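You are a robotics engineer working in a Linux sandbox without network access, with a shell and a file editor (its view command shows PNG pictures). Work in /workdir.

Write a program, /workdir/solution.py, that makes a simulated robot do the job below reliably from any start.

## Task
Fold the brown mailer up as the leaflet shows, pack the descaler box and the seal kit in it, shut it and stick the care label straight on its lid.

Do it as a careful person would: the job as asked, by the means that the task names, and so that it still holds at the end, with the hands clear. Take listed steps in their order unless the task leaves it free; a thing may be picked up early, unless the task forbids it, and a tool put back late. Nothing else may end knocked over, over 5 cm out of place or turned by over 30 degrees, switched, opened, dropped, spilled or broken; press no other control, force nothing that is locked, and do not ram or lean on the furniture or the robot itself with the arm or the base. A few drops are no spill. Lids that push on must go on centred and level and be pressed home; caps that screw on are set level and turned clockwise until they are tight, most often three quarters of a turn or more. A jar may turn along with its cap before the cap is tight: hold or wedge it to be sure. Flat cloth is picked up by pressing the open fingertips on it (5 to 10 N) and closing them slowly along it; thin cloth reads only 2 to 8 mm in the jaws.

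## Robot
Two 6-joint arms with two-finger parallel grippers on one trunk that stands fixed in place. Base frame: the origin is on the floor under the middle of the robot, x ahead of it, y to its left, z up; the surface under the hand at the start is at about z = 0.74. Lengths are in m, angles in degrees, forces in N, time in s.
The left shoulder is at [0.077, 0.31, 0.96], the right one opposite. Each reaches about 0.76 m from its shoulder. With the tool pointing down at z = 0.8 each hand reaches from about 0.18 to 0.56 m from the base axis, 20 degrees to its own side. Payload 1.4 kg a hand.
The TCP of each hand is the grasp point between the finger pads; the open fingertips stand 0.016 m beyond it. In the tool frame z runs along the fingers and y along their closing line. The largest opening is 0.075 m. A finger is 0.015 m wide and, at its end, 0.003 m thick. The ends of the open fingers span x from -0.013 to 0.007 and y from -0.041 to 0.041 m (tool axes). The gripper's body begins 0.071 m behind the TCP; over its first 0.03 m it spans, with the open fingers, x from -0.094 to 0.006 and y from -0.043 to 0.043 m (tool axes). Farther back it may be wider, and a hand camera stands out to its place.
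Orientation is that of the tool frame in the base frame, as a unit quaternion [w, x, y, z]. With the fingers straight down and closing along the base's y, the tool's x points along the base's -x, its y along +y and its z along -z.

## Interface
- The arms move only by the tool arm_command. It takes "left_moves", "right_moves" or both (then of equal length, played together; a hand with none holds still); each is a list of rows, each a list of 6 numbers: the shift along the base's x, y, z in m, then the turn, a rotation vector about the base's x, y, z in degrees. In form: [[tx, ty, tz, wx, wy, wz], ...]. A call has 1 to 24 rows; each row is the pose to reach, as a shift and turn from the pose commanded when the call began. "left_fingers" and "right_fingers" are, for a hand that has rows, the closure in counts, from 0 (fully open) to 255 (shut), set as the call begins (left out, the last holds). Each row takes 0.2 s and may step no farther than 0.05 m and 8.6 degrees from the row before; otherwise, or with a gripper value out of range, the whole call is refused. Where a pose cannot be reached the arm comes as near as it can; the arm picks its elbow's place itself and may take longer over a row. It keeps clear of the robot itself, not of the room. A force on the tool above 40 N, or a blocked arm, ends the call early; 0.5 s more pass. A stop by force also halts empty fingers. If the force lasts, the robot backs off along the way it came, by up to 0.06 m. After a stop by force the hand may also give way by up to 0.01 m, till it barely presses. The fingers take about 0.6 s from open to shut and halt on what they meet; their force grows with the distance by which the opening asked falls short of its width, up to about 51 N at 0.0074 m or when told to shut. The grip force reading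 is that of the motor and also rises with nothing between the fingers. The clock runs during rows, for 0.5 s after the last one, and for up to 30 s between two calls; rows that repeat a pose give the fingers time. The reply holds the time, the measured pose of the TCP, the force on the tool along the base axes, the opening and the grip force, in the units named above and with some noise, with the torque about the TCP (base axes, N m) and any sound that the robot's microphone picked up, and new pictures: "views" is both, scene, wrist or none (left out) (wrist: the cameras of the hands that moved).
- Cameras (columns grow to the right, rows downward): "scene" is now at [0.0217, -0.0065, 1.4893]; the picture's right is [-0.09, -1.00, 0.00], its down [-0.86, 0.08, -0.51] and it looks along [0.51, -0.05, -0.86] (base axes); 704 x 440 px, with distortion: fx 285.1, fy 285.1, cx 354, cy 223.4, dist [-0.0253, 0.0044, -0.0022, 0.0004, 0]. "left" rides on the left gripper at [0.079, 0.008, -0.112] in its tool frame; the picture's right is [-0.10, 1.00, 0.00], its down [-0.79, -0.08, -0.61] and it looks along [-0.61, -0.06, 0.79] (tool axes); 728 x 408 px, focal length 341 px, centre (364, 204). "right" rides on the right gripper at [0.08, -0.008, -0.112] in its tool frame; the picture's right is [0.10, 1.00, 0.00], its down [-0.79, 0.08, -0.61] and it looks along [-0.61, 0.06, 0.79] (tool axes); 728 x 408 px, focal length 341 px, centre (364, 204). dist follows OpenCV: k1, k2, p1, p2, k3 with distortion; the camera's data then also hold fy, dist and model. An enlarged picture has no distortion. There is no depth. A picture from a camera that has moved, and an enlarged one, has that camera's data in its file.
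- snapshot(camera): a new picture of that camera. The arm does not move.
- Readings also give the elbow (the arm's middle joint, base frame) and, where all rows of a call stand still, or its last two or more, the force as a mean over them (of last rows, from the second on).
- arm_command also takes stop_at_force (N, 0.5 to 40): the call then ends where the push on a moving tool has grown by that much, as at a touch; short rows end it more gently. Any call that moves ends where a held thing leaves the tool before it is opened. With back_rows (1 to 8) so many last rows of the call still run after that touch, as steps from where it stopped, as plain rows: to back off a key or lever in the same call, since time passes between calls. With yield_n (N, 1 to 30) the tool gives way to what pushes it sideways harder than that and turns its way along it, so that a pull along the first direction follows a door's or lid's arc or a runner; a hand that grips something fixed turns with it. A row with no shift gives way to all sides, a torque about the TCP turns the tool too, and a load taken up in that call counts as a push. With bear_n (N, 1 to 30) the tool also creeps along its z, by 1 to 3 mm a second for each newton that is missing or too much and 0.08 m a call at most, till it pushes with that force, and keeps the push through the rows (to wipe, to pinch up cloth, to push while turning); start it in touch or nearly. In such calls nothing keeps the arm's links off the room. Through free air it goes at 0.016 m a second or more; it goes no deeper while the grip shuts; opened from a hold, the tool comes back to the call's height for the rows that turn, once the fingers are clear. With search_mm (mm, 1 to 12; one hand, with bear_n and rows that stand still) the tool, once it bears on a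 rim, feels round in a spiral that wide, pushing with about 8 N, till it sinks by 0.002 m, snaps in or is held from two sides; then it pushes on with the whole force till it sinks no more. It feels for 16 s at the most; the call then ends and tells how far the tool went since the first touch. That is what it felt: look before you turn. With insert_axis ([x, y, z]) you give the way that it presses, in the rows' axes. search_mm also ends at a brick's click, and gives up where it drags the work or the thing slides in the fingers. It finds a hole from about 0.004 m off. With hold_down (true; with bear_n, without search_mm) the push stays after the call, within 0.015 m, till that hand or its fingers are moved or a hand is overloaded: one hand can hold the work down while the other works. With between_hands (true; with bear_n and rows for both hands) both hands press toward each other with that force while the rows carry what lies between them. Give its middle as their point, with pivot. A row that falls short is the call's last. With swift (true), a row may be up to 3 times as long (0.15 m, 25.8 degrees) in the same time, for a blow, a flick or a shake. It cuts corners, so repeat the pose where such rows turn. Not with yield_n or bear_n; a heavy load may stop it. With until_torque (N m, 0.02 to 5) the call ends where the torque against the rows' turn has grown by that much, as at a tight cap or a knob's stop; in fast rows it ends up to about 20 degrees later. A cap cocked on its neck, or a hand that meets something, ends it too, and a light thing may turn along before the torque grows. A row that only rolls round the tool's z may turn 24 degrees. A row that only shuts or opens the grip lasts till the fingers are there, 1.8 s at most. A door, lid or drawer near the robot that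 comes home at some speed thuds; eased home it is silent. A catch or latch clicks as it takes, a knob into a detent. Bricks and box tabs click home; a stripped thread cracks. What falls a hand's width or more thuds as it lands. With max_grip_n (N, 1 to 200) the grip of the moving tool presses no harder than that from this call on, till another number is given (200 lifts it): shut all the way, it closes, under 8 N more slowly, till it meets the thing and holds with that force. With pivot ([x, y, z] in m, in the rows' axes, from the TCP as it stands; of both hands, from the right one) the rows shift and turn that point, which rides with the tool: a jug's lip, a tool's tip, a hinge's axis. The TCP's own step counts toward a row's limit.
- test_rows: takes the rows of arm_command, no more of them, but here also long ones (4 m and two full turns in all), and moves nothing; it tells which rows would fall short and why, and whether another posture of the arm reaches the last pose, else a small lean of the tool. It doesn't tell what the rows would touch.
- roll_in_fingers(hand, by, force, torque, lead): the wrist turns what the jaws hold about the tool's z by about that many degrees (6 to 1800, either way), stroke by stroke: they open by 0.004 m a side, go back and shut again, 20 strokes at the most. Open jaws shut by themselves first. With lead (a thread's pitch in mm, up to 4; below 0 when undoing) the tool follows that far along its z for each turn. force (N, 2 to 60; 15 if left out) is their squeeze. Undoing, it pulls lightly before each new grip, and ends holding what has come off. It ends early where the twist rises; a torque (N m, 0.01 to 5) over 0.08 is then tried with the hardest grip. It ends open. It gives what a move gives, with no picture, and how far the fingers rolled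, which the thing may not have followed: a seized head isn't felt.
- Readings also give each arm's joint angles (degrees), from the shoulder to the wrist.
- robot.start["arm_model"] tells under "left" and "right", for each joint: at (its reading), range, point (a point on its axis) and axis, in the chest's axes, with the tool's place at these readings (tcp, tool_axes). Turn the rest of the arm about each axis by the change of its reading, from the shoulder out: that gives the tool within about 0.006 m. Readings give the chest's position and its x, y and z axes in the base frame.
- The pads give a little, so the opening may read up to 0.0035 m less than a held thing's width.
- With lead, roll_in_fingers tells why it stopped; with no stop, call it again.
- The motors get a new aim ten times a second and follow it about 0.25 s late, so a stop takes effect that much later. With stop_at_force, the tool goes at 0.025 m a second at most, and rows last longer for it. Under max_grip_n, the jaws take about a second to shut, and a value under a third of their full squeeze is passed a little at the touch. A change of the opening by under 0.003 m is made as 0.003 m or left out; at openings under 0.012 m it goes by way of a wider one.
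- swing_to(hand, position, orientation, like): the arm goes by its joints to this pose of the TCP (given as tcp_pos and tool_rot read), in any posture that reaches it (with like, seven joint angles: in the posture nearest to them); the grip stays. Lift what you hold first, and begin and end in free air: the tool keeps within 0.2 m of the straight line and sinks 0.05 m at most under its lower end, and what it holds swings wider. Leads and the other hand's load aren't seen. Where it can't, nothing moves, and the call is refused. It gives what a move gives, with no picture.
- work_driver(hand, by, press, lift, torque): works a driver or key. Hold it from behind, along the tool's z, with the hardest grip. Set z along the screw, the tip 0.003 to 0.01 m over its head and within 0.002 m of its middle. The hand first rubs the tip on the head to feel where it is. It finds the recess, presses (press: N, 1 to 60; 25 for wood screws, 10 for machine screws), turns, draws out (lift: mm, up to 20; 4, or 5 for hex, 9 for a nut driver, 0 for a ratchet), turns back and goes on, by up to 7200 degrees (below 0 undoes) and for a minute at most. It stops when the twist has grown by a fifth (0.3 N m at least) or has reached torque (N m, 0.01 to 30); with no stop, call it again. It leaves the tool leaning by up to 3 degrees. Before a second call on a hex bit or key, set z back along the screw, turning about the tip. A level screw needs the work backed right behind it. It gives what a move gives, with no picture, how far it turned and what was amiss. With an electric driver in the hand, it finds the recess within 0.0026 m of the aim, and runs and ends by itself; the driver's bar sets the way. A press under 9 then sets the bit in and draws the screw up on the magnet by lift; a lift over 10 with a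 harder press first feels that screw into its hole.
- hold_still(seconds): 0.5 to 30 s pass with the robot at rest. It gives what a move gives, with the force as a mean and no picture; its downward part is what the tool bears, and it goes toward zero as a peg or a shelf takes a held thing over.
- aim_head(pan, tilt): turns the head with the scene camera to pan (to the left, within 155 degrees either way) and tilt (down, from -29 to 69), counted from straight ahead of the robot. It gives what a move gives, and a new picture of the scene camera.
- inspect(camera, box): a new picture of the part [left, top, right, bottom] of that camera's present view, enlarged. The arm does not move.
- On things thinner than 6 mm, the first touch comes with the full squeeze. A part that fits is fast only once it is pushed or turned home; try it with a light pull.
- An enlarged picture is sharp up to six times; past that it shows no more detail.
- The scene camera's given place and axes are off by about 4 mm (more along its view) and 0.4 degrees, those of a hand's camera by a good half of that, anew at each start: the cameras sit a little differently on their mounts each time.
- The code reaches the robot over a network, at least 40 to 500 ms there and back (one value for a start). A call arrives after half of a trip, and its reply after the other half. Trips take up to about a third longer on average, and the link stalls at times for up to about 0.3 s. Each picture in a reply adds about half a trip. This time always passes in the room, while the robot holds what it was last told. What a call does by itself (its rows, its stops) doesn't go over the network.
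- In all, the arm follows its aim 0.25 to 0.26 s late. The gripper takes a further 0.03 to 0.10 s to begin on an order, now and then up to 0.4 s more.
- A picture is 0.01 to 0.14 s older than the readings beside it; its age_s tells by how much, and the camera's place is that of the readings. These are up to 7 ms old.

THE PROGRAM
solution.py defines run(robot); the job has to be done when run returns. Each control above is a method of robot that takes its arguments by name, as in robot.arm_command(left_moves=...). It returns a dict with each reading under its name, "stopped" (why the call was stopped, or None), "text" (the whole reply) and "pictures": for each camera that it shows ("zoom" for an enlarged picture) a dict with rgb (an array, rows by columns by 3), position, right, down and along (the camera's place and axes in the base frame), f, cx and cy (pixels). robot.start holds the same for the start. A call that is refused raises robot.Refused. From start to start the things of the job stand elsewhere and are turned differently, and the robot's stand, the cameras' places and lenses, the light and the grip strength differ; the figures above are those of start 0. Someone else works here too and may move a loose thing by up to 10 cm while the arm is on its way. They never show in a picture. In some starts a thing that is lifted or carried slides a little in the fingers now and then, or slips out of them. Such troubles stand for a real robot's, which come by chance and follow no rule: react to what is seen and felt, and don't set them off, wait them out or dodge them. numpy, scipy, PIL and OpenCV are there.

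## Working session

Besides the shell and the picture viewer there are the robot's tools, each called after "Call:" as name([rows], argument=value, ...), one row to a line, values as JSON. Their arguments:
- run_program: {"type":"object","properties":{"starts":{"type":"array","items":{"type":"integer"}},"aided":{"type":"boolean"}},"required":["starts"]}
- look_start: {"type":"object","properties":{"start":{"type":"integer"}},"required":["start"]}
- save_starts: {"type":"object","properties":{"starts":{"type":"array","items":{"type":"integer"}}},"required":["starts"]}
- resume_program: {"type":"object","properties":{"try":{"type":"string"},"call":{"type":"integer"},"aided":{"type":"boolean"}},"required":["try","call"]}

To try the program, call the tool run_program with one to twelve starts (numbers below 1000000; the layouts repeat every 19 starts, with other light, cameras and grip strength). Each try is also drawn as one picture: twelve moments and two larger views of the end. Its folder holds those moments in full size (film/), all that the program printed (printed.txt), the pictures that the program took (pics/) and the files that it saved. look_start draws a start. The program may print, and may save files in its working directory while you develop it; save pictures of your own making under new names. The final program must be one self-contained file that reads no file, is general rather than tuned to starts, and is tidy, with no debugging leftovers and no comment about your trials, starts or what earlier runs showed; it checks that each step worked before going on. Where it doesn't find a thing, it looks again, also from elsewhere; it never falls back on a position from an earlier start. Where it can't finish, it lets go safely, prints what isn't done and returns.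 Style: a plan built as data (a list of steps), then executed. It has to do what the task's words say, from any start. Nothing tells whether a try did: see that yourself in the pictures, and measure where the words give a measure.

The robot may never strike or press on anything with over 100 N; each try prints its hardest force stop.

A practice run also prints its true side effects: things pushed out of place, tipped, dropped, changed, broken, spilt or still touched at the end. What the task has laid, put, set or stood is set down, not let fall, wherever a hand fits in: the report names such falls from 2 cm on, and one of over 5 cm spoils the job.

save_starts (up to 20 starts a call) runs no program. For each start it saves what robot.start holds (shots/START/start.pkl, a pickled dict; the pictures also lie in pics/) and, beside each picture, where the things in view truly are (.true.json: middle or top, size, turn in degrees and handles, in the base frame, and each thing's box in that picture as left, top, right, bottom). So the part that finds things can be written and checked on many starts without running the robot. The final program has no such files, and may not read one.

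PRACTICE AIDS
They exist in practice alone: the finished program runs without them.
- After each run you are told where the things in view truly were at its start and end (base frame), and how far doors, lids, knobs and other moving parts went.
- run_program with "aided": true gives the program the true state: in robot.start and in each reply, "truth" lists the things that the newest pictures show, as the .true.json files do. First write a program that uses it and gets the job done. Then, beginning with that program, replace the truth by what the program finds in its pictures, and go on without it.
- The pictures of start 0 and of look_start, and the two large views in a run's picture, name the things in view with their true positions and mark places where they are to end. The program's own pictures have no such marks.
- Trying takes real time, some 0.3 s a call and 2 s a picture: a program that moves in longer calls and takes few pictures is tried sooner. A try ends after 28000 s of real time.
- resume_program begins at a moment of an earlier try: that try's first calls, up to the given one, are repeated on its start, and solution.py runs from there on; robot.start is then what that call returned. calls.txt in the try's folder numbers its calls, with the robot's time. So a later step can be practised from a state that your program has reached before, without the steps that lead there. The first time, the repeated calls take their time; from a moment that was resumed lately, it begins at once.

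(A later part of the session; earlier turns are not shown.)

```bash
cd /workdir && cat lib/x2.py lib/x3.py
```

```text
from scipy.optimize import least_squares
from scipy.ndimage import map_coordinates
ZT=0.74
def cardness(rgb):
    f=cv2.GaussianBlur(rgb.astype(np.float32),(0,0),0.7)+8
    return np.log(f[...,0]/f[...,1])*0.6+np.log(f[...,0]/f[...,2])*0.4, f.mean(2)
def samples(P,step=0.003):
    S=[];T=[]
    for a,b in zip(P,np.roll(P,-1,0)):
        L=np.linalg.norm(b-a)
        if L<0.006: continue
        n=max(1,int(L/step))
        for k in range(n): S.append(a+(b-a)*(k+.5)/n); T.append((b-a)/L)
    return A(S),A(T)
def movecam(c,x):
    d=dict(c); R=rv(x[3:6]); d['position']=c['position']+x[:3]*1e-3
    for k in('right','down','along'): d[k]=R@c[k]
    return d
def fitflat(c,view,x,prior,ranges):
    """view(x)->(camera, origin, rotation)"""
    S0,T0=samples(flat_outline()); N0=np.cross(T0,[0,0,1]); x0=x.copy()
    cn,br=cardness(c['rgb'])
    def pr(x,P):
        d,o,Rm=view(x); return proj(d,P@Rm.T+o)
    for rg in ranges:
        u=pr(x,S0); t=pr(x,S0+T0*1e-3)-u; t/=np.linalg.norm(t,axis=1)[:,None]; n=np.c_[t[:,1],-t[:,0]]
        n*=np.sign(((pr(x,S0+N0*1e-3)-u)*n).sum(1))[:,None]
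        k=np.arange(-rg-3,rg+3.1,0.5); Q=u[:,None]+n[:,None]*k[None,:,None]-0.5
        v=map_coordinates(cn,[Q[...,1],Q[...,0]],order=1,cval=np.nan); b=map_coordinates(br,[Q[...,1],Q[...,0]],order=1,cval=np.nan)
        g=v[:,:-8]-v[:,8:]; g[(np.minimum(b[:,:-8],b[:,8:])<70)|~np.isfinite(g)]=0
        d,o,Rm=view(x)
        i=g.argmax(1); gm=g.max(1); ok=(gm>0.12)&((S0@Rm.T+o-d['position'])@d['along']>0.02)
        wg=np.clip(g-0.6*gm[:,None],0,None)*(np.abs(np.arange(g.shape[1])[None]-i[:,None])<8); off=(wg*k[4:-4]).sum(1)/(wg.sum(1)+1e-9)
        tg=u+n*off[:,None]
        if ok.sum()<30: return None
        f=lambda x:np.r_[((pr(x,S0[ok])-tg[ok])*n[ok]).sum(1),(x-x0)/prior]
        r=least_squares(f,x,loss='cauchy',f_scale=max(0.5,rg/6)); x=r.x
    res=r.fun[:-len(x)]
    return x,int((np.abs(res)<1).sum()),r.jac.T@r.jac
KP=A([80,80,80,20,10,10.])
BAND=A([.14,.4,.24,.33,.22,.18])
class Arm:
    PRIOR=A([.7,.7,.7,2,2,2.5]+[6,6,4,.6,.6,.6]+[2,2,2,.22,.22,.22]+[.06,.08,.35])
    def __init__(s,h,start):
        s.h=h; s.K=Kin(start['arm_model'][h],A(start['chest position'])); s.th=np.zeros(len(s.PRIOR)); s.obs=[]
        s.q=s.K.q0.copy(); s.dir=np.zeros(6); s.bias=np.zeros(6); s.goal=None
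    def grav(s,q):
        p,R,P,W=s.K.fk(q,True)
        com=A([(P[1]+P[2])/2,(P[2]+P[3])/2,(P[3]+P[4])/2,P[5],P[5]+R[:,2]*0.05]); m=A([1.47,.98,.47,.4,.6])
        return A([np.cross(com[j-1:]-P[j],[0,0,-9.81])@W[j]@m[j-1:] for j in(1,2,3)])
    def fk(s,q,th=None,g=None):
        th=s.th if th is None else th; q=q+th[:6]; q[1:4]+=th[18:21]*(s.grav(q) if g is None else g)
        p,R=s.K.fk(q); B=rv(th[9:12]); o=s.K.pt[1]
        return o+th[6:9]*1e-3+B@(p-o),B@R
    def jq(s,r):
        return s.K.ik(A(r[s.h+'_tcp_pos']),q2R(r[s.h+'_tool_rot']),A(r[s.h+'_joint angles'])[s.K.ix],n=3)[0]
    def pose(s,r): return s.fk(s.jq(r))
    def ik(s,p,R,q):
        for _ in range(3):
            pn,Rn=s.K.fk(q); pt,Rt=s.fk(q)
            q,e=s.K.ik(pn+p-pt,R@Rt.T@Rn,q)
        return q,e
    def camera(s,c,r,th=None,q=None,g=None):
        th=s.th if th is None else th; q=s.jq(r) if q is None else q
        p0,R0=A(r[s.h+'_tcp_pos']),s.K.fk(q)[1]; p,R=s.fk(q,th,g); d=dict(c)
        d['position']=p+R@(R0.T@(c['position']-p0)+th[12:15]*1e-3); M=R@rv(th[15:18])@R0.T
        for k in('right','down','along'): d[k]=M@c[k]
        return d
    def see(s,r,o,Rm):
        c=r['pictures'][s.h]; c0=s.camera(c,r)
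        fit=fitflat(c,lambda x:(movecam(c0,x),o,Rm),np.zeros(6),A([20,20,20,4,4,4.]),(40,25,12,6,4,3) if len(s.obs)<3 else (15,8,4,3))
        if fit is None or fit[1]<140: print('  cal: bad view'); return None
        x,n,I=fit; d=movecam(c0,x); del d['rgb']
        lever=(s.pose(r)[0]-d['position'])*1e3*np.pi/180; G=np.eye(6); G[:3,3:]=-np.cross(np.eye(3),lever).T
        C=np.linalg.inv(I)*1.0+G@np.diag(A([.5,.5,.4,.12,.12,.12])**2)@G.T
        q=s.jq(r)
        s.obs.append(({k:v for k,v in c.items() if k!='rgb'},{s.h+'_tcp_pos':r[s.h+'_tcp_pos']},q,s.grav(q),d,np.linalg.inv(np.linalg.cholesky(C))))
        s.solve(); return (x[:3]+np.cross(x[3:],lever)).round(1),x[3:].round(2),n
    def solve(s):
        ax=lambda c:A([c['right'],c['down'],c['along']]).T
        def f(th):
            out=[(th-s.MEAN)/s.PRIOR]
            for c,r,q,g,d,W in s.obs:
                e=s.camera(c,r,th,q,g); M=ax(e)@ax(d).T
                out.append(W@np.r_[(e['position']-d['position'])*1e3,np.degrees(A([M[2,1]-M[1,2],M[0,2]-M[2,0],M[1,0]-M[0,1]])/2)])
            return np.concatenate(out)
        s.th=least_squares(f,s.th,loss='soft_l1',f_scale=2,max_nfev=6).x
    MEAN=A([0]*18+[.05,.08,.35])
TIP=A([0.0005,0,0.016])
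class W(X):
    def __init__(s,robot):
        X.__init__(s,robot); s.arm={h:Arm(h,robot.start) for h in('left','right')}; s.scx=np.zeros(6); s.o=None
        for h,a in s.arm.items(): a.goal=a.pose(s.last)
    def dump(s,name='state'):
        pickle.dump({k:v for k,v in s.__dict__.items() if k not in('r','last','log','arm')}|{'arm':{h:{k:v for k,v in a.__dict__.items() if k!='K'}|{'Kd':a.K.__dict__} for h,a in s.arm.items()}},open(f'{name}_{s.n}.pkl','wb'))
    @classmethod
    def load(cls,robot,f):
        s=cls.__new__(cls); d=pickle.load(open('/workdir/runs/'+f,'rb')); arms=d.pop('arm'); s.__dict__.update(d); s.r=robot; s.last=robot.start; s.log=[('start',{},s.strip(robot.start))]; s.arm={}
        for h,v in arms.items():
            a=Arm.__new__(Arm); a.K=Kin.__new__(Kin); a.K.__dict__.update(v.pop('Kd')); a.__dict__.update(v); s.arm[h]=a
        return s
    def tip(s,h):
        p,R=s.arm[h].pose(s.last); return p+R@s.pt(h),R
    def pt(s,h): return getattr(s.arm[h],'pt',TIP)
    def use(s,h,y=0,x=0,z=0): s.arm[h].pt=TIP+A([x,y,z])*1e-3
    def B(s,u,v,z): return s.o*[1,1,0]+s.Rm@A([u,v,z])*1e-3+[0,0,ZT]
    def toB(s,p): return (p-s.o*[1,1,0]-[0,0,ZT])@s.Rm*1e3
    def plan(s,h,wps,step,deg):
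        a=s.arm[h]; TIP=s.pt(h); p,R=a.goal; p=p+R@TIP; F=getattr(a,'F',np.zeros(3)); out=[]
        for wp in wps:
            p1=A(wp[0],float); R1=R if wp[1] is None else wp[1]; w=rvec(R1@R.T); F1=s.Rm@A(wp[2],float) if len(wp)>2 else np.zeros(3)
            n=int(max(1,np.ceil(np.linalg.norm(p1-p)/step-1e-6),np.ceil(np.linalg.norm(w)/deg-1e-6),np.ceil(np.linalg.norm(F1-F)/2)))
            out+=[(p+(p1-p)*k/n,rv(w*k/n)@R,F+(F1-F)*k/n) for k in range(1,n+1)]; p,R,F=p1,R1,F1
        return [(p-R@TIP,R,F) for p,R,F in out]
    def mv(s,left=None,right=None,lf=None,rf=None,step=0.025,deg=5,views=None,hold=0,**kw):
        P={h:s.plan(h,w,step,deg) for h,w in(('left',left),('right',right)) if w is not None}
        C={}
        for h,path in P.items():
            a=s.arm[h]; C[h]=[]
            for p,R,F in path:
                q,e=a.ik(p,R,a.q)
                if e>2e-3: print('  IK fail',h,s.toB(p).round(),q.round(),round(e,4))
                a.dir=np.clip(a.dir+(q-a.q)/0.15,-1,1); a.q=q
                push=np.degrees(a.K.jac(q).T@np.r_[F,np.cross(R@s.pt(h),F)]/KP)
                C[h].append(a.K.fk(np.clip(q+a.dir*BAND+a.bias+push,a.K.lim[:,0]+.1,a.K.lim[:,1]-.1)))
            a.goal=path[-1][:2]; a.F=path[-1][2]
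        r=s.go(left=C.get('left'),right=C.get('right'),lf=lf,rf=rf,step=0.049,deg=8.5,views=views,hold=hold,**kw)
        if r['stopped']:
            for h in P: s.arm[h].goal=s.arm[h].pose(s.last); s.arm[h].q=s.arm[h].jq(s.last)
        return r
    def rep(s,tag='',hs=('left','right')):
        out=f'#{s.n} {tag}'
        for h in hs:
            p,R=s.tip(h); g,Rg=s.arm[h].goal
            out+=f' | {h[0]} {np.round(s.toB(p),1)} e{np.round((p-g-Rg@s.pt(h))@s.Rm*1e3,1)} F{np.round(A(s.last[h+"_wrist_force"])@s.Rm,1)} w{s.last[h+"_grip_width"]*1e3:.1f}'
        print(out)
    def zoom(s,P=None,m=5):
        if P is None: P=[s.B(u,v,z) for u in(-200,200) for v in(-105,250) for z in(0,)]+[s.B(0,50,200)]
        s.truth={}
        r=s.call('inspect',camera='scene',box=boxof(s.sc,P,m)); return movecam(r['pictures']['zoom'],s.scx)
    def angs(s,pr=True):
        a={n:s.truth['brown mailer '+t]['now'] for n,t in TNAME.items() if 'brown mailer '+t in s.truth}; m=s.truth.get('brown mailer',{})
        if pr: print('    ang',' '.join(f'{k}={v:.0f}' for k,v in a.items() if abs(v)>0.6),'| at',m.get('centre'),m.get('yaw'),m.get('tilt'))
        return a
    def locate(s,first=False):
        c=s.zoom([s.B(u,v,0) for u in(-205,205) for v in(-110,110)]+[s.B(u,250,0) for u in(-125,125)],m=10); o,Rm=s.o,s.Rm
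        view=lambda x:(movecam(c,x[3:]),o+[x[0]*1e-3,x[1]*1e-3,0],Rz(x[2])@Rm)
        k=1 if first else 1e-3
        x,n,I=fitflat(c,view,np.zeros(9),A([50,50,10]+list(k*A([3,3,4,.3,.3,.3]))),(30,15,8,4,3))
        _,s.o,s.Rm=view(x)
        if first: s.scx=x[3:]
        print('locate',s.o,np.degrees(np.arctan2(s.Rm[1,0],s.Rm[0,0])).round(2),n,x[3:].round(2))
PARK={'left':([0.27,0.40,0.93],DOWN),'right':([0.27,-0.40,0.93],DOWN)}
def tool(yaw,tx=0,ty=0): return rv([tx,ty,0])@Rz(yaw)@DOWN
def calibrate(x):
    m=x.truth['brown mailer']; c=A(m['centre']); x.o=c*[1,1,0]+[0,0,0.7408]; x.Rm=Rz(m['yaw'])
    x.mv(left=[PARK['left']],right=[PARK['right']])
    r=x.call('aim_head',pan=float(np.degrees(np.arctan2(c[1],c[0])))/2,tilt=62); x.sc=r['pictures']['scene']
    x.locate(True); mid=x.B(0,45,0)
    for h,sg in(('right',1),('left',-1)):
        for yaw,tx,ty,d in[(0,15,-10,.12),(-30,30,0,.09),(20,0,-25,.08),(60,35,5,.10),(100,10,-25,.09),(130,25,10,.1),(80,-15,0,.09),(30,-10,15,.1)]:
            R=tool(sg*yaw,sg*tx,ty); al=R@A([-.35,0,.94]); cam=mid-al*(d+.12)/-al[2]; p=cam-R@A([.08,0,-.128])
            q,e=x.arm[h].ik(p-R@TIP,R,x.arm[h].q)
            if e>1e-4 or p[2]<0.78: print('skip',h,yaw,p); continue
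            r=x.mv(**{h:[(p,R)]},views='wrist',deg=7,step=.035,hold=1); print(h,yaw,x.arm[h].see(r,x.o,x.Rm),end=''); x.rep(hs=[h])
        print(x.arm[h].th.round(2))
        x.mv(**{h:[(x.tip(h)[0]*[1,1,0]+[0,0,.88],None),PARK[h]]})

c_=lambda a:np.cos(np.radians(a)); s_=lambda a:np.sin(np.radians(a))
def pr(x,tag,keys=None,hs=('left','right')):
    a=x.angs(0); m=x.truth.get('brown mailer',{}); out=f'#{x.n} {tag}'
    for h in hs: out+=f' {h[0]}{x.toB(x.tip(h)[0]).round(0).astype(int)}F{(A(x.last[h+"_wrist_force"])@x.Rm).round(0).astype(int)}'
    out+=' '+' '.join(f'{k}={v:.0f}' for k,v in a.items() if (abs(v)>0.9 if keys is None else k in keys))
    if m: out+=f' @{x.toB(A(m["centre"])).round(0).astype(int)} {(m["yaw"]-np.degrees(np.arctan2(x.Rm[1,0],x.Rm[0,0]))+180)%360-180:.0f} t{m["tilt"]}'
    print(out); return a
def retruth(x):
    m=x.truth['brown mailer']; x.o=A(m['centre'])*[1,1,0]+[0,0,.7408]; x.Rm=Rz(m['yaw'])
def run(robot):
    x=W.load(robot,STATE) if STATE else W(robot); t0=time.time()
    try: main(x)
    finally: x.save(); x.dump(); print('end call',x.n,'real',round(time.time()-t0))
from collections import namedtuple
import re
Z=A([0,0,1.])
HAND={1:'right',-1:'left'}; SD={1:'R',-1:'L'}
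Way=namedtuple('Way','p o F pt',defaults=((0,0,0),(0,0,0),(0,0)))
def Move(ways,jaw=None,step=25,hold=0,tag=None,**kw): return dict(ways=ways,jaw=jaw or {},step=step,hold=hold,tag=tag,kw=kw)
def one(sg,ways,jaw=None,**k): return Move({sg:ways},None if jaw is None else {sg:jaw},**k)
def world(x,sg,w):
    m=A([sg,1,1.]); yaw,tu,tv=w.o
    return x.B(*(A(w.p)*m)),x.Rm@rv([0,sg*tu,0])@rv([-tv,0,0])@Rz(90+sg*yaw)@DOWN,x.Rm@(A(w.F)*m),TIP+A([w.pt[0],sg*w.pt[1],0])*1e-3
def rows(x,sg,ways,state,step,deg=6):
    """state: tcp,R,F -> list of (tcp,R,F,pt)"""
    p,R,F=state; out=[]
    for w in ways:
        if isinstance(w,(int,float)): out.append(None); p1=p*[1,1,0]+[0,0,ZT+w*1e-3]-(R@TIP)*[0,0,1]; R1=R; F1=np.zeros(3); pt=np.zeros(3); out.pop()
        else: p1,R1,F1,pt=world(x,sg,w)
        p=p+R@pt; t=rvec(R1@R.T)
        n=int(max(1,np.ceil(np.linalg.norm(p1-p)/step*1e3-1e-6),np.ceil(np.linalg.norm(t)/deg-1e-6),np.ceil(np.linalg.norm(F1-F)/2.5)))
        for k in range(1,n+1):
            Rk=rv(t*k/n)@R; out.append((p+(p1-p)*k/n-Rk@pt,Rk,F+(F1-F)*k/n,pt))
        p,R,F=out[-1][:3]
    return out
def play(x,moves,quiet=False):
    for m in moves:
        C={}
        for sg,ways in m['ways'].items():
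            a=x.arm[HAND[sg]]; path=rows(x,sg,ways,(*a.goal,getattr(a,'Fw',np.zeros(3))),m['step']); c=C[HAND[sg]]=[]
            for p,R,F,pt in path:
                q,e=a.ik(p,R,a.q)
                if e>2e-3: raise RuntimeError(f'IK {m["tag"]} {sg} {x.toB(p).round()} {q.round()}')
                a.dir=np.clip(a.dir+(q-a.q)/0.15,-1,1); a.q=q
                push=np.degrees(a.K.jac(q).T@np.r_[F,np.cross(R@pt,F)]/KP)
                c.append(a.K.fk(np.clip(q+a.dir*BAND+a.bias+push,a.K.lim[:,0]+.1,a.K.lim[:,1]-.1)))
            a.goal=path[-1][:2]; a.Fw=path[-1][2]; a.pt=path[-1][3] if path[-1][3].any() else TIP
        J={sg:round(255*(1-w/75)) for sg,w in m['jaw'].items()}
        x.go(left=C.get('left'),right=C.get('right'),lf=J.get(-1),rf=J.get(1),step=.049,deg=8.5,hold=m['hold'],**m['kw'])
        if m['tag'] and not quiet:
            out=f"#{x.n} {m['tag']}"
            for sg in m['ways']:
                h=HAND[sg]; a=x.arm[h]; p=x.tip(h)[0]; out+=f' {h[0]}{x.toB(p).round().astype(int)}e{((p-a.goal[0]-a.goal[1]@a.pt)@x.Rm*1e3).round().astype(int)}'
            print(out,angs(x))
def angs(x):
    a=x.angs(0); m=x.truth.get('brown mailer'); out=' '.join(f'{k}={v:.0f}' for k,v in a.items() if abs(v)>1.4)
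    if m:
        d=x.toB(A(m['centre'])); dy=(m['yaw']-np.degrees(np.arctan2(x.Rm[1,0],x.Rm[0,0]))+180)%360-180
        if np.abs(d[:2]).max()>2 or abs(dy)>1.2 or m['tilt']: out+=f' @{d.round().astype(int)} {dy:.0f} t{m["tilt"]}'
    return out
def dry(x,moves):
    st={sg:(*x.arm[HAND[sg]].goal,np.zeros(3)) for sg in(1,-1)}; L=[]
    for i,m in enumerate(moves):
        P={sg:rows(x,sg,w,st[sg],40,12) for sg,w in m['ways'].items()}
        for k in range(max(map(len,P.values()))):
            for sg in P: st[sg]=P[sg][min(k,len(P[sg])-1)][:3]
            L.append((i,m['tag'],dict(st)))
    bad=0
    for j in range(0,len(L),21):
        k={}
        for sg in(1,-1):
            a=x.arm[HAND[sg]]; p0,R0=x.cmd[HAND[sg]]; q=a.q; out=[]
            for i,tag,s in L[j:j+21]:
                q,e=a.ik(*s[sg][:2],q); p,R=a.K.fk(q); out.append([float(v) for v in(*(p-p0),*rvec(R@R0.T))])
                if e>2e-3: print(' dry IK',i,tag,sg,x.toB(s[sg][0]).round(),q.round()); bad+=1; break
            out+=out[-1:]*(len(L[j:j+21])-len(out)); k[HAND[sg]+'_moves']=[[out[0][0],out[0][1]-sg*.08,out[0][2]+.05]+out[0][3:]]+out
        t=x.r.test_rows(**k)['text']; x.ntest=getattr(x,'ntest',0)+1
        for hand,rs,n,why in re.findall(r'(\w+) hand would fall short: row ([\d, ]+) \(row (\d+): ([^;]*);',t):
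            rs=[int(r) for r in rs.split(',') if int(r)>1]
            if rs: i,tag,s=L[j+rs[0]-2]; print(' dry',hand,'move',i,tag,len(rs),why[:40],x.toB(s[1][0]).round(),x.toB(s[-1][0]).round()); bad+=1
    if bad: raise RuntimeError('dry')
def park(*sgs): return [Move({sg:[120,Way((230,-50,130),(0,10,0))] for sg in sgs})]
def hold(sg,u,v,o,N=24): return [one(sg,[Way((u,v,100),o),Way((u,v,10),o),Way((u,v,3),o),Way((u,v,3),o,(0,0,-N))],0)]
def unhold(sg): return [one(sg,[4,100])]
class Flap:
    def __init__(s,sg,name,O,e,L,yaw,k,lean=0):
        s.sg=sg; s.name=name; s.O=A([*O,0]); s.e=A([*e,0.]); s.L=L; s.yaw=yaw; s.lean=lean; s.k=k; s.w=75
        s.side=np.sign(A([-c_(yaw),-s_(yaw),0])@s.e)
    def o(s,t): return (s.yaw,t*s.e[0]+s.lean*abs(s.e[1]),t*s.e[1]-s.lean*abs(s.e[0]))
    def at(s,d,z,t=3,Fd=0,Fz=0): return Way(s.O+s.e*d+Z*z,s.o(t),Fd*s.e+Fz*Z,(0,s.side*s.w/2))
    def mv(s,w,**k): return one(s.sg,w,**k)
    def land(s): L=s.L; return [s.at(L+8,8),s.at(L+4,3),s.at(L+4,0,3,0,-3)]
    def push(s,F=4.5): L=s.L; return [s.at(L,0,3,-F,-3),s.at(L,0,3,-F-1.5,-3),s.at(L,0,3,-F)]
    def lift(s,top=30,F=4.5):
        L=s.L; s.w=75
        return [s.mv([s.at(L+12,80),s.at(L+10,15)],jaw=75),s.mv(s.land(),step=5),
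            s.mv(s.push(F)+[s.at(L,2.5,3,-F)]*2+[s.at(L+1,2.5),s.at(L+3,0,3,0,-3)],step=2),
            s.mv(s.push(F)+[s.at(L*c_(a),L*s_(a),3,-F*c_(a),-F*s_(a)*.5) for a in(2,4,6,8,11,14,18,22,26,30,35,40,45) if a<=top],step=8,hold=2,tag='lift '+s.name),
            s.mv([s.at(L+8,L*s_(top))],tag='rel')]
    def arc(s,a,t,ov,load=1,Fin=0):
        m=max(a,90-t); f=load*s.k*np.radians(min(.55*a+3,75))/(s.L-ov)*1e3; fin=Fin*np.clip((70-a)/25,0,1)
        return s.at(s.L*c_(a)-ov*c_(m)+1*s_(m),max(0,.75+s.L*s_(a)-ov*s_(m)-1.5*c_(m)*(a>90)),t,-f*s_(a)-fin*c_(a),f*c_(a)-fin*s_(a))
    def fold(s,a0,a1,T=20,ov=10,Fin=3): return [s.arc(a,float(np.interp(a,[10,40,120,170],[3,T,T,12])),ov,1,Fin) for a in np.r_[np.arange(a0,a1,8),a1]]
    def back(s,a0,a1,ov=10): return [s.arc(a,15,ov,(a-a1)/(a0-a1)) for a in np.linspace(a0,a1,6)]
```

```bash
cd /workdir && cat lib/x4.py lib/x5.py lib/x6.py lib/x7.py
```

```text
def State(**ang): return dict(state=ang)
def Touch(*names): return dict(touch=names)
def home(yaw=0,z=115): return Way((190,-20,z),(yaw,22,0))
def hold(sg,u,v,o,N=24,z=3): return [one(sg,[Way((u,v,95),o),Way((u,v,z+7),o),Way((u,v,z),o),Way((u,v,z),o,(0,0,-N))],0)]
def unhold(sg,z=4): return [one(sg,[z,90])]
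class Flap(Flap):
    def lift(s,top=45,F=4.5):
        L=s.L; s.w=75
        return [s.mv([s.at(L+12,80),s.at(L+10,15)],jaw=75),s.mv(s.land(),step=5),
            s.mv(s.push(F)+[s.at(L,2.5,3,-F)]*2+[s.at(L+1,2.5),s.at(L+3,0,3,0,-3)],step=2),
            s.mv(s.push(F)+[s.at(L*c_(a),L*s_(a),3,-F*c_(a),-F*s_(a)*.5) for a in(2,4,6,8,11,14,18,22,26,30,35,40,45) if a<=top],step=8,hold=2),
            s.mv([s.at(L*c_(a)+k,L*s_(a),3,-F) for a,F,k in((36,2,0),(28,1,0),(22,0,0),(16,0,2),(14,0,10))],step=3),s.mv([80],tag='lift '+s.name)]
    def bite(s,t=22):
        L=s.L; s.w=0
        return [s.mv([s.at(L+14,80,t)],jaw=0),s.mv([s.at(L+14,12,t)]),s.mv([s.at(L+8,4,t),s.at(L-2,4,t,-1)],step=4)]
    def arc(s,a,t=22,Fin=0,f=.7,ov=9):
        m=max(a,100-t); return s.at(s.L*c_(a)-ov*c_(m)+2.5*s_(m),max(1,.75+s.L*s_(a)-ov*s_(m)-2*c_(m)*(a>90)),t,-f*s_(a)-Fin*c_(a),f*c_(a)-Fin*s_(a))
def side(sg): return Flap(sg,'side',(141,-15),(1,0),58.6,0,.04)
def front(sg): return Flap(sg,'front',(50,-46),(0,-1),57.8,90,.136)
def wing(sg): return Flap(sg,'wing',(72.8,158),(1,0),49.7,0,.07,15)
def lidway(w,rho,t=50,f=.5,u=58,lean=0):
    n=A([0,-s_(w),c_(w)]); return Way(A([u,46+rho*c_(w),.75+rho*s_(w)])-n*(6*s_(w)+2*abs(c_(w))+.75),(0,t,lean),f*n)
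def backwall(sg):
    W=lambda u,z,t,F=0:Way((u,156,z),(0,t,-18),(F,0,0)); g=wing(sg); S=SD[sg]
    up=lambda w,f=.4:(lambda y:y._replace(F=y.F+[np.interp(w,[30,70],[-1.5,0]),0,0]))(lidway(w,np.interp(w,[20,70,90,120],[110,105,85,50]),np.interp(w,[10,40,130,150],[54,50,50,45]),f,np.interp(w,[10,45,80],[75,70,58]),np.interp(w,[20,60],[-18,0])))
    M=[Touch('lid','back','wing'+S,'be'+S)]+g.bite()+[g.mv([g.arc(a,t,1,.4) for a,t in((20,26),(26,32),(32,38))],step=8)]
    M+=[one(sg,[W(98,5,46),W(88,4,52,-1),W(77,4,54,-1.5)],step=5),one(sg,[up(w) for w in(5,10,15,20,30,40)],step=8),one(sg,[up(w) for w in(50,60,70,80,85)],step=12,tag='lid85'),
        one(sg,[lidway(w,105,f=0,u=62) for w in range(75,14,-10)],step=12)]+unhold(-sg)+hold(-sg,126,0,(0,30,0))
    M+=[one(sg,[lidway(w,105,f=.2,u=62) for w in range(25,76,10)]+[up(w) for w in range(80,131,10)],step=12),
        one(sg,[up(w,f) for w,f in((140,1),(150,2),(158,3),(165,4))],step=10,hold=20),one(sg,[up(165,4)],hold=20,tag='165'),
        one(sg,[lidway(w,48,50,0) for w in range(150,74,-10)],step=8),State(**{'back':90,'lid':3,'wing'+S:27,'beR':-10,'beL':-10}),one(sg,[Way((150,75,70),(0,45,0))],tag='back'),Touch(),one(sg,[Way((190,60,100),(0,35,0)),home()])]
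    return M
def frontwall(sg):
    f=front(sg)
    return [one(sg,[home(90),Way((120,-110,100),(90,0,-22))]),Touch('front')]+f.bite()+[f.mv([f.arc(a,22,2) for a in range(16,65,8)],step=8),f.mv([f.arc(a,22) for a in range(72,137,8)],step=8),
        f.mv([f.arc(a,22,0,k) for a,k in((144,1.5),(152,2.5),(160,3.5),(165,4))],step=8,hold=20),f.mv([f.arc(165,22,0,4)],hold=20,tag='165'),f.mv([f.arc(a,22,0,0) for a in range(150,69,-10)]+[90],step=8,tag='front'),
        State(front=88,feR=-10,feL=-10),Touch(),one(sg,[home(90),home()])]
BLADE=A([(a,t*k,-b) for a,b,t in((6.5,0,1.7),(-5.5,0,1.7),(7,8,3.1),(-12.8,8,3.1)) for k in(1,-1)])
def earway(s,e,T,r=32,f=.45,z=None):
    T=A(T,float); h,*o=[np.interp(e,T[:,0],T[:,i]) for i in range(1,5)]
    d=A([c_(e),-s*s_(e),0]); n=A([-s_(e),-s*c_(e),0]); R=rv([0,o[1],0])@rv([-o[2],0,0])@Rz(90+o[0])@DOWN
    return Way(A([78.4,s*46,h if z is None else z])+r*d-n*((BLADE@R.T@n).max()+.75),o,f*n)
def backear(sg):
    T1=[(0,7,0,40,5),(34,8,0,40,-5),(68,9,0,45,-25),(100,9,0,48,-28)]
    T2=[(34,22,0,42,-12),(60,22,0,46,-24),(90,19,10,48,-30),(100,18,45,45,-30),(112,17,80,35,-28),(130,15,90,5,-26),(165,11,90,0,-28)]; o=(0,40,5); e='be'+SD[sg]
    out=[(90,6,90,5,-12),(120,7,90,0,-20),(150,10,90,0,-26)]
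    return [one(sg,[Way((165,75,90),o),Way((155,75,14),o)],0),Touch(e,'out'+SD[sg]),one(sg,[Way((112,72,8),o)]),one(sg,[earway(1,a,T1) for a in np.linspace(-12,104,13)],hold=8,tag='e104'),one(sg,[earway(1,a,T1,f=0) for a in(90,75,60,45,30)]),
        one(sg,[earway(1,a,T2) for a in range(30,101,10)]),one(sg,[earway(1,a,T2) for a in range(110,151,10)]),one(sg,[earway(1,a,T2,f=.9) for a in(158,167)],hold=20,tag='e167'),
        one(sg,[earway(1,a,out,f=0) for a in(150,135,120,105)]+[Way((95,-4,8),(90,5,-10))]),State(**{e:95}),one(sg,[Way((110,-10,40),(90,5,-10)),Way((130,-15,90),(90,10,-5))],tag=e),Touch(),one(sg,[home(90),home()])]
def frontear(sg):
    T=[(-10,7,-55,7,-10),(10,8,-55,7,-14),(30,9,-48,7,-20),(50,10,-45,9,-25),(90,10,-45,21,-26),(130,8,-45,35,-14),(150,6,-42,40,-6),(170,6,-35,35,4)]; e='fe'+SD[sg]; W=lambda a,**k:earway(-1,a,T,36,**k)
    return [one(sg,[Way((160,-70,100),(-30,10,-5)),Way((125,-80,90),T[0][2:])],0),Touch(e,'out'+SD[sg]),one(sg,[Way((113,-76,8),T[0][2:])]),one(sg,[W(a) for a in range(-20,151,10)]),
        one(sg,[W(a,f=1) for a in(160,170)],hold=15,tag='e170'),one(sg,[W(a,z=5,f=0) for a in range(160,89,-14)]+[Way((100,-15,8),(-45,21,-26))]),State(**{e:97}),one(sg,[Way((125,-15,90),(-45,21,-26))],tag=e),Touch(),one(sg,[home()])]
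def nudges(sg):
    o=(90,0,-22); S=SD[sg]
    return [one(sg,[Way((190,90,110),(0,40,0)),lidway(48,100,u=150,f=0)],0),Touch('lid','wing'+S),one(sg,[lidway(48,100,u=62,f=0)]),one(sg,[lidway(w,100,u=62,f=.1) for w in(55,65,75,85,92,96)],step=10),
        one(sg,[lidway(70,100,u=62,f=0),Way((165,95,110),(0,45,0))]),Touch(),one(sg,[Way((190,70,110),(0,35,0)),home(),home(90),Way((120,-100,100),o),Way((50,-80,90),o),Way((50,-76,48),o)]),Touch('front'),
        one(sg,[Way((50,-45,48),o)],step=5),one(sg,[Way((50,-70,48),o),Way((60,-80,90),o)],tag='nudged'),Touch(),one(sg,[Way((120,-100,100),o),home(90),home()])]
def sideway(th,al,r,t,lean=0,w=0,f=.2,v=-4):
    d=A([c_(al),0,s_(al)]); n=A([-s_(al),0,c_(al)]); K=A([80.6+58.1*c_(th),v,.75+58.1*s_(th)])+2.5*A([c_((al+th)/2),0,s_((al+th)/2)])
    return Way(K+r*d-n*(2.5 if al<150 else 1),(0,t,lean),f*n,(0,w/2))
def sideroll(sg):
    S=SD[sg]
    def early(th,dl,t):
        al=th+dl; m=max(al,100-t); w=sideway(th,al,58,t,v=-15); return w._replace(p=w.p+A([-10*c_(m),0,-10*s_(m)]),F=w.F+A([-.5,0,0]))
    sp=lambda u,z,w:Way((u,-4,z),(0,0,-32),(0,0,0),(0,-w/2)); ip=lambda u,z,t,F:Way((u,-4,z),(0,t,-32),F,(0,6.5))
    M=[Touch('in'+S,'out'+S,'top'+S,'fe'+S,'be'+S)]+side(sg).bite()+[one(sg,[early(*a) for a in((2,14,26),(6,19,32),(11,22,38),(17,25,44),(24,25,46))],step=8,tag='th24')]
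    M+=[one(sg,[sideway(th,th+22,r,t,l) for th,r,t,l in((32,47,46,0),(42,47,44,-5),(52,47,38,-12),(62,47,30,-20),(72,47,22,-27),(82,45,14,-30),(88,45,8,-32))],step=10,tag='th88')]
    M+=[one(sg,[sideway(88,110,45,5,-32,48)],48),one(sg,[sideway(90,al,44,0,-32,48,.45) for al in(130,150,170,190,210)],step=10,tag='al210')]
    M+=[one(sg,[sp(83,27,32)],32),one(sg,[sp(83,20,22)],22),one(sg,[sp(83,14,13)],13,tag='13'),one(sg,[ip(72,12,-4,(.5,0,0)),ip(74.5,12,-7,(1,0,0)),ip(74.5,8,-7,(1,0,-2))],hold=2,tag='in')]
    return M+[one(sg,[sp(90,10,24)],24,tag='open'),one(sg,[100],tag='up'),State(**{'out'+S:90,'top'+S:90,'in'+S:90,'fe'+S:90,'be'+S:90}),Touch(),one(sg,[Way((170,-25,110),(0,15,-20)),home(),home(90)])]
def click(sg,N=8):
    o=(90,26,-8); W=lambda z,F=0:Way((78,-12,z),o,(0,0,-F))
    return [Touch('top'+SD[sg],'out'+SD[sg],'in'+SD[sg]),one(sg,[W(90),W(65)],0),one(sg,[W(60,2),W(60,N)],step=3,hold=2,tag='click')]
def prelifts():
    M=[Touch('base')]+hold(1,45,15,(0,30,0))+[Touch('inL')]+side(-1).lift()+[State(inL=14),Touch('base')]+unhold(1)+[one(1,[home()])]+hold(-1,45,15,(0,30,0))
    return M+[Touch('inR')]+side(1).lift()+[State(inR=14),Touch('front')]+front(1).lift()+[State(front=18),Touch('wingR'),one(1,[home()])]+wing(1).lift()+[State(wingR=14),Touch('base')]+unhold(-1)+hold(-1,35,-12,(0,40,-25))
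def angs(x):
    T={t['name']:t for t in x.last.get('truth') or []}; a={n:T['brown mailer '+t] for n,t in TNAME.items() if 'brown mailer '+t in T}; v={n:t['now'] for n,t in a.items()}; m=T.get('brown mailer')
    if m:
        Rm=Rz(m['yaw'])
        for k,par in(('be','back'),('fe','front'),('wing','L')):
            for sd,sg in(('R',1),('L',-1)):
                if k+sd in a and par not in v:
                    ax=-sg*A(a[k+sd]['axis'])@Rm; v[par]=np.degrees(np.arctan2(ax[2],ax[1])) if k!='fe' else np.degrees(np.arctan2(-ax[2],ax[1]))
        if 'L' in v and 'back' in v: v.setdefault('lid',(v['L']-v['back']+90)%360-90)
        v.pop('L',0)
    old=x.__dict__.setdefault('said',{}); ch={k:v[k] for k in TNAME if k in v and abs(v[k]-old.get(k,0))>1.9}; old.update(ch)
    out=' '.join(f'{k}={a:.0f}' for k,a in ch.items())
    if m:
        d=x.toB(A(m['centre'])); dy=(m['yaw']-np.degrees(np.arctan2(x.Rm[1,0],x.Rm[0,0]))+180)%360-180
        if np.abs(d[:2]).max()>2 or abs(dy)>1.2 or m['tilt']>1: out+=f' @{d.round().astype(int)} {dy:.0f} t{m["tilt"]}'
    return out
_play=play
def play(x,moves):
    for m in moves:
        if 'ways' not in m: continue
        _play(x,[m]); t=[t for t in x.last.get('truth') or [] if t['name']=='brown mailer']
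        if t and np.abs(x.toB(A(t[0]['centre']))[:2]).max()>getattr(x,'slip',12): raise RuntimeError('moved')
def stages(x,S):
    for name,M in S:
        x.call('snapshot',camera='scene'); retruth(x); play(x,M); x.dump(name); print('==',name,x.n)
def swap(sg): return [Touch('outL','outR')]+hold(sg,126,0,(0,30,0))+unhold(-sg)+[Touch(),one(-sg,[home()])]
FOLD=[('pre',prelifts()),('back',backwall(1)),('front',frontwall(1)),('earsR',backear(1)+frontear(1)),('swap',swap(1)),('earsL',backear(-1)+frontear(-1)),('nudge',nudges(-1)),('rollL',sideroll(-1)+click(-1,14)+[Touch('outR')]+unhold(1)),('rollR',sideroll(1)+click(1))]
def go(s,left=None,right=None,lf=None,rf=None,step=0.049,deg=8.5,hold=0,**kw):
    P={h:s.path(h,w,step,deg) for h,w in(('left',left),('right',right)) if w is not None}
    n=max(len(v) for v in P.values())+hold
    for h in P: P[h]+=[P[h][-1]]*(n-len(P[h]))
    i=0; s.heard=getattr(s,'heard',[])
    while i<n:
        k={a:b for a,b in kw.items() if b is not None}; was=dict(s.cmd)
        for h in P:
            p0,R0=s.cmd[h]; k[h+'_moves']=[[float(x) for x in list(p-p0)+list(rvec(R@R0.T))] for p,R in P[h][i:i+24]]; s.cmd[h]=P[h][i:i+24][-1]
        if lf is not None:k['left_fingers']=int(lf)
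        if rf is not None:k['right_fingers']=int(rf)
        r=s.call('arm_command',**k)
        extra=[l for l in r['text'].split('\n') if not l.split(':')[0] in KNOWN and not l.startswith('stop')]; s.heard+=extra
        if r['stopped'] or extra: print('  !!',s.n,(r['stopped'] or '')[:70],[e[:150] for e in extra])
        if any('reach' in e or 'meet' in e for e in extra): raise RuntimeError('short')
        if r['stopped']:
            for h in s.cmd: s.cmd[h]=s.read(h)
            if 'held thing' not in r['stopped']: raise RuntimeError('force')
            i+=int(re.search(r'row (\d+)',r['stopped'])[1])-1
            go(s,**{h:[P[h][i] if h in P else was[h]] for h in s.cmd}); i+=1
        else: i+=24
    return r
X.go=go
def slide(x,goal,yaw,gain=1.3):
    Rg=x.Rm.T@Rz(yaw); t=x.toB(A([*goal,ZT])); o=(0,10,0); W={}
    for sg in(1,-1):
        p0=A([sg*110,0,2.5]); d=(t+Rg@p0-p0)*[sg,1,0]; p0=A([110,0,2.5]); F=d/max(np.linalg.norm(d),10)*2.5+[0,0,-3]
        W[sg]=[Way(p0+d*gain*k/12,o,F) for k in range(13)]+[Way(p0+d*gain,o,(0,0,-1)),30]
    return [Move({sg:[Way((110,0,60),o),Way((110,0,8),o)] for sg in W},{1:0,-1:0}),Move({sg:[Way((110,0,2.5),o),Way((110,0,2.5),o,(0,0,-3))] for sg in W},step=3),Move(W,tag='slid')]
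def nudge_back(sg,to=87):
    return [one(sg,[Way((190,90,110),(0,40,0)),lidway(48,100,u=150,f=0)],0),Touch('lid','wing'+SD[sg]),one(sg,[lidway(48,100,u=62,f=0)]),one(sg,[lidway(w,100,u=62,f=.1) for w in(55,65,75,to-4,to)],step=10),
        one(sg,[lidway(65,100,u=62,f=0),Way((165,95,110),(0,45,0))],tag='nudged'),Touch(),one(sg,[Way((190,70,110),(0,35,0)),home()])]
def rollup(sg):
    M=sideroll(sg); i=[k for k,m in enumerate(M) if m.get('tag')=='13'][0]; return M[:i+1]
def seat(sg,grip=6,N=9):
    W=lambda z,F=0:Way((78.1,-4,z),(0,0,-32),(0,0,-F)); S=SD[sg]
    return [one(sg,[W(15)],0,hold=6,tag='pinch',max_grip_n=grip),one(sg,[W(14,N/2),W(12,N),W(8,N)],step=2,hold=2,tag='drag'),one(sg,[W(10)]),State(**{'out'+S:90,'top'+S:90,'in'+S:90,'fe'+S:90,'be'+S:90})]
def lift(s,top=45,F=4.5):
    L=s.L; s.w=75; arc=lambda a,F,k=0:s.at(L*c_(a)+k,L*s_(a),3,-F*c_(a),-F*s_(a)*.5); A_=(2,4,6,8,11,14,18,22,26,30,35,40,45)
    M=[s.mv([s.at(L+12,80),s.at(L+10,15)],jaw=75),s.mv(s.land(),step=5),s.mv(s.push(F)+[s.at(L,2.5,3,-F)]*2+[s.at(L+1,2.5),s.at(L+3,0,3,0,-3)],step=2)]
    M+=[s.mv(s.push(F)+[arc(a,F) for a in A_ if a<=26],step=8,tag='a26'),s.mv([arc(20,2),arc(14,1),arc(8,0,1),arc(5,0,5),s.at(L+3,0,3,0,-2)],step=3,tag='rel')]
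    return M+[s.mv(s.push(F)+[arc(a,F) for a in A_ if a<=top],step=8,hold=2,tag='a45'),s.mv([arc(a,f,k) for a,f,k in((36,1.5,0),(28,1,0),(20,0,0),(12,0,2),(8,0,10))],step=3),s.mv([80],tag='lift '+s.name)]
Flap.lift=lift
FOLD[0]=('pre',prelifts())
def ori(yaw,tu=0,tv=0): return rv([0,tu,0])@rv([-tv,0,0])@Rz(90+yaw)@DOWN
def world(x,sg,w):
    m=A([sg,1,1.]); R=w.o if np.ndim(w.o)==2 else ori(*w.o)
    return x.B(*(A(w.p)*m)),x.Rm@(m[:,None]*R*[1,sg,1]),x.Rm@(A(w.F)*m),TIP+A([w.pt[0],sg*w.pt[1],0])*1e-3
def unwing(sg,to=-38,t=17):
    def W(a,d=41,s=115,w=None):
        T=Rx(np.interp(a,[-45,10],[4,0]) if w is None else w-90); return Way(A([72.8,46,.75])+T@(Rz(-a)@[d,0,s]),T@Rz(-a)@ori(90,t))
    S=SD[sg]
    return [one(sg,[Way((170,-10,170),(45,22,0)),W(27,55,160)],44),Touch('wing'+S),one(sg,[W(27)]),one(sg,[W(27)],0,hold=3),one(sg,[W(a) for a in np.linspace(27,to,9)],hold=15,tag='bent'),
        one(sg,[W(a) for a in np.linspace(to,-8,4)]),one(sg,[W(-8)],44,hold=2),State(**{'wing'+S:-5}),one(sg,[W(-8,55,165)],tag='unwing'),Touch(),one(sg,[Way((180,-10,160),(60,22,0)),home()])]
def seat(sg,grip=5,N=8):
    W=lambda z,F=0:Way((78.1,-4,z),(0,0,-32),(0,0,-F)); S=SD[sg]; sp=lambda u,z,w:Way((u,-4,z),(0,0,-32),(0,0,0),(0,-w/2))
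    return [one(sg,[sp(83,27,32)],32),one(sg,[sp(83,20,24),sp(83,15,24)],24,tag='24'),one(sg,[W(18)],0,hold=3,tag='pinch',max_grip_n=200),one(sg,[W(18)],0,hold=4,tag='light',max_grip_n=grip),one(sg,[W(17,N/2),W(15,N),W(12,N)],step=2,hold=2,tag='drag'),one(sg,[W(14)],tag='end'),State(**{'out'+S:90,'top'+S:90,'in'+S:90,'fe'+S:90,'be'+S:90})]
def rollup(sg):
    M=sideroll(sg); i=[k for k,m in enumerate(M) if m.get('tag')=='al210'][0]; return M[:i+1]
def floorhold(sg): return [Touch('base'),one(sg,[Way((130,-20,110),(0,25,-22))])]+hold(sg,12,3,(0,28,-30),N=15)
def press(P,n,o,f=0,F=0):
    R=o if np.ndim(o)==2 else ori(*o); n=A(n,float); return Way(A(P)-n*((BLADE@R.T@n).max()+.75),o,f*n+F)
def tophold(sg,N=10): return [Touch('top'+SD[sg],'out'+SD[sg],'in'+SD[sg])]+hold(sg,79,-12,(0,30,-20),N,60.5)
def pack(x,name,u):
    t=x.truth[name]; c=x.toB(A(t['centre']))*[-1,1,1]; d=x.Rm.T@A([c_(t['yaw']),s_(t['yaw']),0])*[-1,1,1]; yaw=(np.degrees(np.arctan2(d[0],-d[1]))+45)%180-45
    o=Rz(yaw)@ori(0,0,-33); P=lambda z:Way([c[0],c[1],z],o); Q=lambda z,v=2,F=0:Way((u,v,z),(0,0,-33),(0,0,-F))
    return [one(-1,[P(110),P(40)],66),one(-1,[P(16)],step=8),one(-1,[P(16)],0,hold=5,max_grip_n=15,tag='grip'),one(-1,[P(30),P(100),Way((170,-30,100),(0,0,-33)),Q(100,-25),Q(80)],tag='over'),one(-1,[Q(14),Q(9.5),Q(9,2,1)],step=8,tag='down'),
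        one(-1,[Q(9.5)],55,hold=2),one(-1,[Q(30),Q(100,-15)],tag='left',max_grip_n=200),one(-1,[Way((170,-30,110),(0,10,-25))])]
def wingway(a,f=.4,d=40,s=50):
    T=A([(0,90,45,0),(60,90,47,-8),(120,90,45,-16),(175,90,40,-25)],float); o=[np.interp(a,T[:,0],T[:,i]) for i in(1,2,3)]
    lid=np.interp(a,[0,20,90,150,175],[0,8,0,-8,-12])*(f>0); L=Rx(lid)
    return press(A([72.8,46,58.5])+L@(Rz(-a)@[d,0,s]),L@Rz(-a)@[0,-1,0],o,f)
def foldwing(sg,top=172):
    S=SD[sg]
    return [one(sg,[Way((170,-10,120),(90,35,0)),Way((165,72,115),(90,45,0))],0),Touch('wing'+S),one(sg,[wingway(a) for a in np.r_[-35,np.arange(-10,top,13),top]],hold=12,tag='wing max'),
        one(sg,[wingway(a,0) for a in(150,130,110,95)]+[Way((100,0,110),(90,45,-10))],tag='wing rest'),State(**{'wing'+S:95}),Touch(),one(sg,[Way((170,-15,120),(90,30,0)),home()])]
def lidpt(lam,phi,r,u):
    L=Rx(lam); T=Rx(lam+phi); return A([u,46,58.5])+L@[0,0,90.2]+T@[0,0,r],T
def foldtuck(sg,top=90,t=25):
    def W(lam,phi,r=33):
        P,T=lidpt(lam,phi,r,20); return Way(P,T@ori(90,t))
    K=[(-15*k,top*k) for k in np.linspace(0,1,9)]
    return [one(sg,[Way((170,-10,200),(60,22,0)),Way((90,40,235),(90,t,0)),W(0,0,75)],44),Touch('tuck'),one(sg,[W(0,0)]),one(sg,[W(0,0)],0,hold=3),one(sg,[W(*k) for k in K],hold=8,tag='tuck max'),
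        one(sg,[W(-5,45)]),one(sg,[W(-5,45)],30,hold=2),State(tuck=40),one(sg,[W(-5,45,75)],tag='tuck rest')]
def shutway(lam,phi,r=38,f=.6,ft=0,u=20):
    P,T=lidpt(lam,phi,r,u); return press(P,T@[0,-1,0],(90,40,np.interp(lam+phi,[50,110,167],[8,-8,-35])),f,ft*T@A([0,0,1.]))
def shut(sg):
    K=[(0,20),(2,40),(5,60),(8,80),(10,95),(14,108),(22,114),(32,116),(42,116),(50,116),(56,115),(60,113),(63,111)]
    P,T=lidpt(0,20,38,20)
    return [one(sg,[Way(P+[0,-20,50],(90,40,8))],0),one(sg,[shutway(*k) for k in K[:6]],tag='t108'),one(sg,[shutway(*k,ft=.3) for k in K[6:9]],tag='l42'),one(sg,[shutway(*k,ft=.3) for k in K[9:]],step=6,tag='l63')]
def capway(lam,phi,w=44,r=38,u=25,t=25,f=.6):
    P,T=lidpt(lam,phi,r,u); P=P+T@[0,1,0]; n=Rx(lam)@[0,1,0]
    ls=np.linspace(-35,5,81); gap=(P+w*np.c_[0*ls,c_(ls),-s_(ls)]-[u,46,58.5])@n-1; lean=ls[np.abs(gap).argmin()] if lam>25 else 3
    return Way(P,Rx(-lean)@ori(90,t),T@[0,-f,0]-n*.5*(lam>25),(6,w/2))
def lidtip(lam,s,lean,w,f,u=25,t=25): return Way(A([u,46,58.5])+Rx(lam)@[0,1,s],Rx(-lean)@ori(90,t),Rx(lam)@[0,-f,0],(6,-w/2))
def shut(sg):
    K=[(0,20),(2,40),(5,60),(8,80),(10,95),(14,106),(22,110),(32,113),(42,114),(50,115),(56,115),(60,114),(63,112)]
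    e=capway(*K[-1]); R=e.o; tip=e.p+R@[0,44,0]*np.sign((R@[0,1,0])[1]); s=np.linalg.norm((tip-[0,46,58.5])[1:]); print('s',s,tip)
    return [one(sg,[capway(0,20)._replace(p=capway(0,20).p+[0,-10,40],F=(0,0,0))],44),one(sg,[capway(*k) for k in K[:6]],tag='t106'),one(sg,[capway(*k) for k in K[6:9]],tag='l42'),one(sg,[capway(*k) for k in K[9:11]],step=6,tag='l56'),one(sg,[capway(*k) for k in K[11:]],step=6,tag='l63'),
        one(sg,[lidtip(63,s,-5,44,.7)],tag='rot'),one(sg,[lidtip(64,s,-5,75,.7)],75,hold=2,tag='wide'),one(sg,[lidtip(a,s,-3,75,1.5) for a in(70,76,82,88,90)]+[lidtip(90,s,-3,75,4)],step=6,hold=3,tag='l90'),one(sg,[lidtip(90,s,-3,75,0),lidtip(70,s,-3,75,0),110],step=5,tag='off')]
def seal(sg,N=8): return [one(sg,[Way((20,-38,100),(90,25,0)),Way((20,-38,66),(90,25,0))],0),one(sg,[Way((20,-38,62),(90,25,0),(0,0,-N))],step=3,hold=8,tag='seal'),one(sg,[62,110],step=8,hold=10,tag='off')]
def shut(sg,w=42,r=35):
    K=[(0,20),(2,40),(5,60),(8,80),(10,95),(14,106),(22,110),(32,111),(42,112),(50,112),(56,112),(60,112),(64,112)]; cw=lambda k:capway(*k,w=w,r=r)
    e=cw(K[-1]); R=e.o; tip=e.p-R@[0,w,0]; s=np.linalg.norm((tip-[0,46,58.5])[1:]); print('s',s,tip)
    return [one(sg,[cw((0,20))._replace(p=cw((0,20)).p+[0,-10,40],F=(0,0,0))],w),one(sg,[cw(k) for k in K[:6]],tag='t106'),one(sg,[cw(k) for k in K[6:9]],tag='l42'),one(sg,[cw(k) for k in K[9:11]],step=6,tag='l56'),one(sg,[cw(k) for k in K[11:]],step=6,tag='l63'),
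        one(sg,[lidtip(a,s,l,w,1.5) for a,l in((66,-20),(70,-10),(75,-2))],step=6,tag='rot'),one(sg,[lidtip(a,s,2,w,2) for a in(82,88,90)]+[lidtip(90,s,3,w,5)],step=6,hold=3,tag='l90'),one(sg,[lidtip(90,s,3,w,0),lidtip(70,s,3,w,0),110],step=5,tag='off')]
def carry(du,dv,turn,N=4):
    W={}; o=ori(0,26,-18)
    for sg in(1,-1):
        at=lambda k,u,z,F=0:Way(A([sg*du,dv,0])*k+Rz(sg*turn*k)@[u,0,z],Rz(sg*turn*k*.5)@o,Rz(sg*turn*k)@[-F,0,0])
        W[sg]=[[at(0,115,90),at(0,95,28)],[at(0,83,28),at(0,83,28,N)],[at(k,83,28,N) for k in np.linspace(0,1,9)],[at(1,86,28),at(1,100,30),at(1,120,95)]]
    return [Move({sg:W[sg][i] for sg in W},{1:0,-1:0},step=(25,5,15,15)[i],tag='carry%d'%i) for i in range(4)]
def travel(x,sg,w):
    a=x.arm[HAND[sg]]; p,R,F,pt=world(x,sg,w); q0=a.q.copy(); K=a.K
    for seed in(q0,K.q0,A([30,35,140,-40,80,80.]),A([-30,45,110,20,40,20.])):
        q1,e=a.ik(p-R@pt,R,seed)
        if e<1e-3: break
    n=int(np.abs(q1-q0).max()/4)+2; Q=[q0+(q1-q0)*k/n for k in range(1,n+1)]; print('travel',q0.round(),q1.round(),e,'minz',min(K.fk(q)[0][2] for q in Q))
    z0=min(K.fk(q0)[0][2],K.fk(q1)[0][2]); P=[K.fk(q) for q in Q]; P=[(A([p_[0],p_[1],max(p_[2],z0)]),R_) for p_,R_ in P]; print('ikerr',max(K.ik(*pp,q)[1] for pp,q in zip(P,Q)))
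    x.go(**{HAND[sg]:P}); a.q=q1; a.goal=(p-R@pt,R)
```

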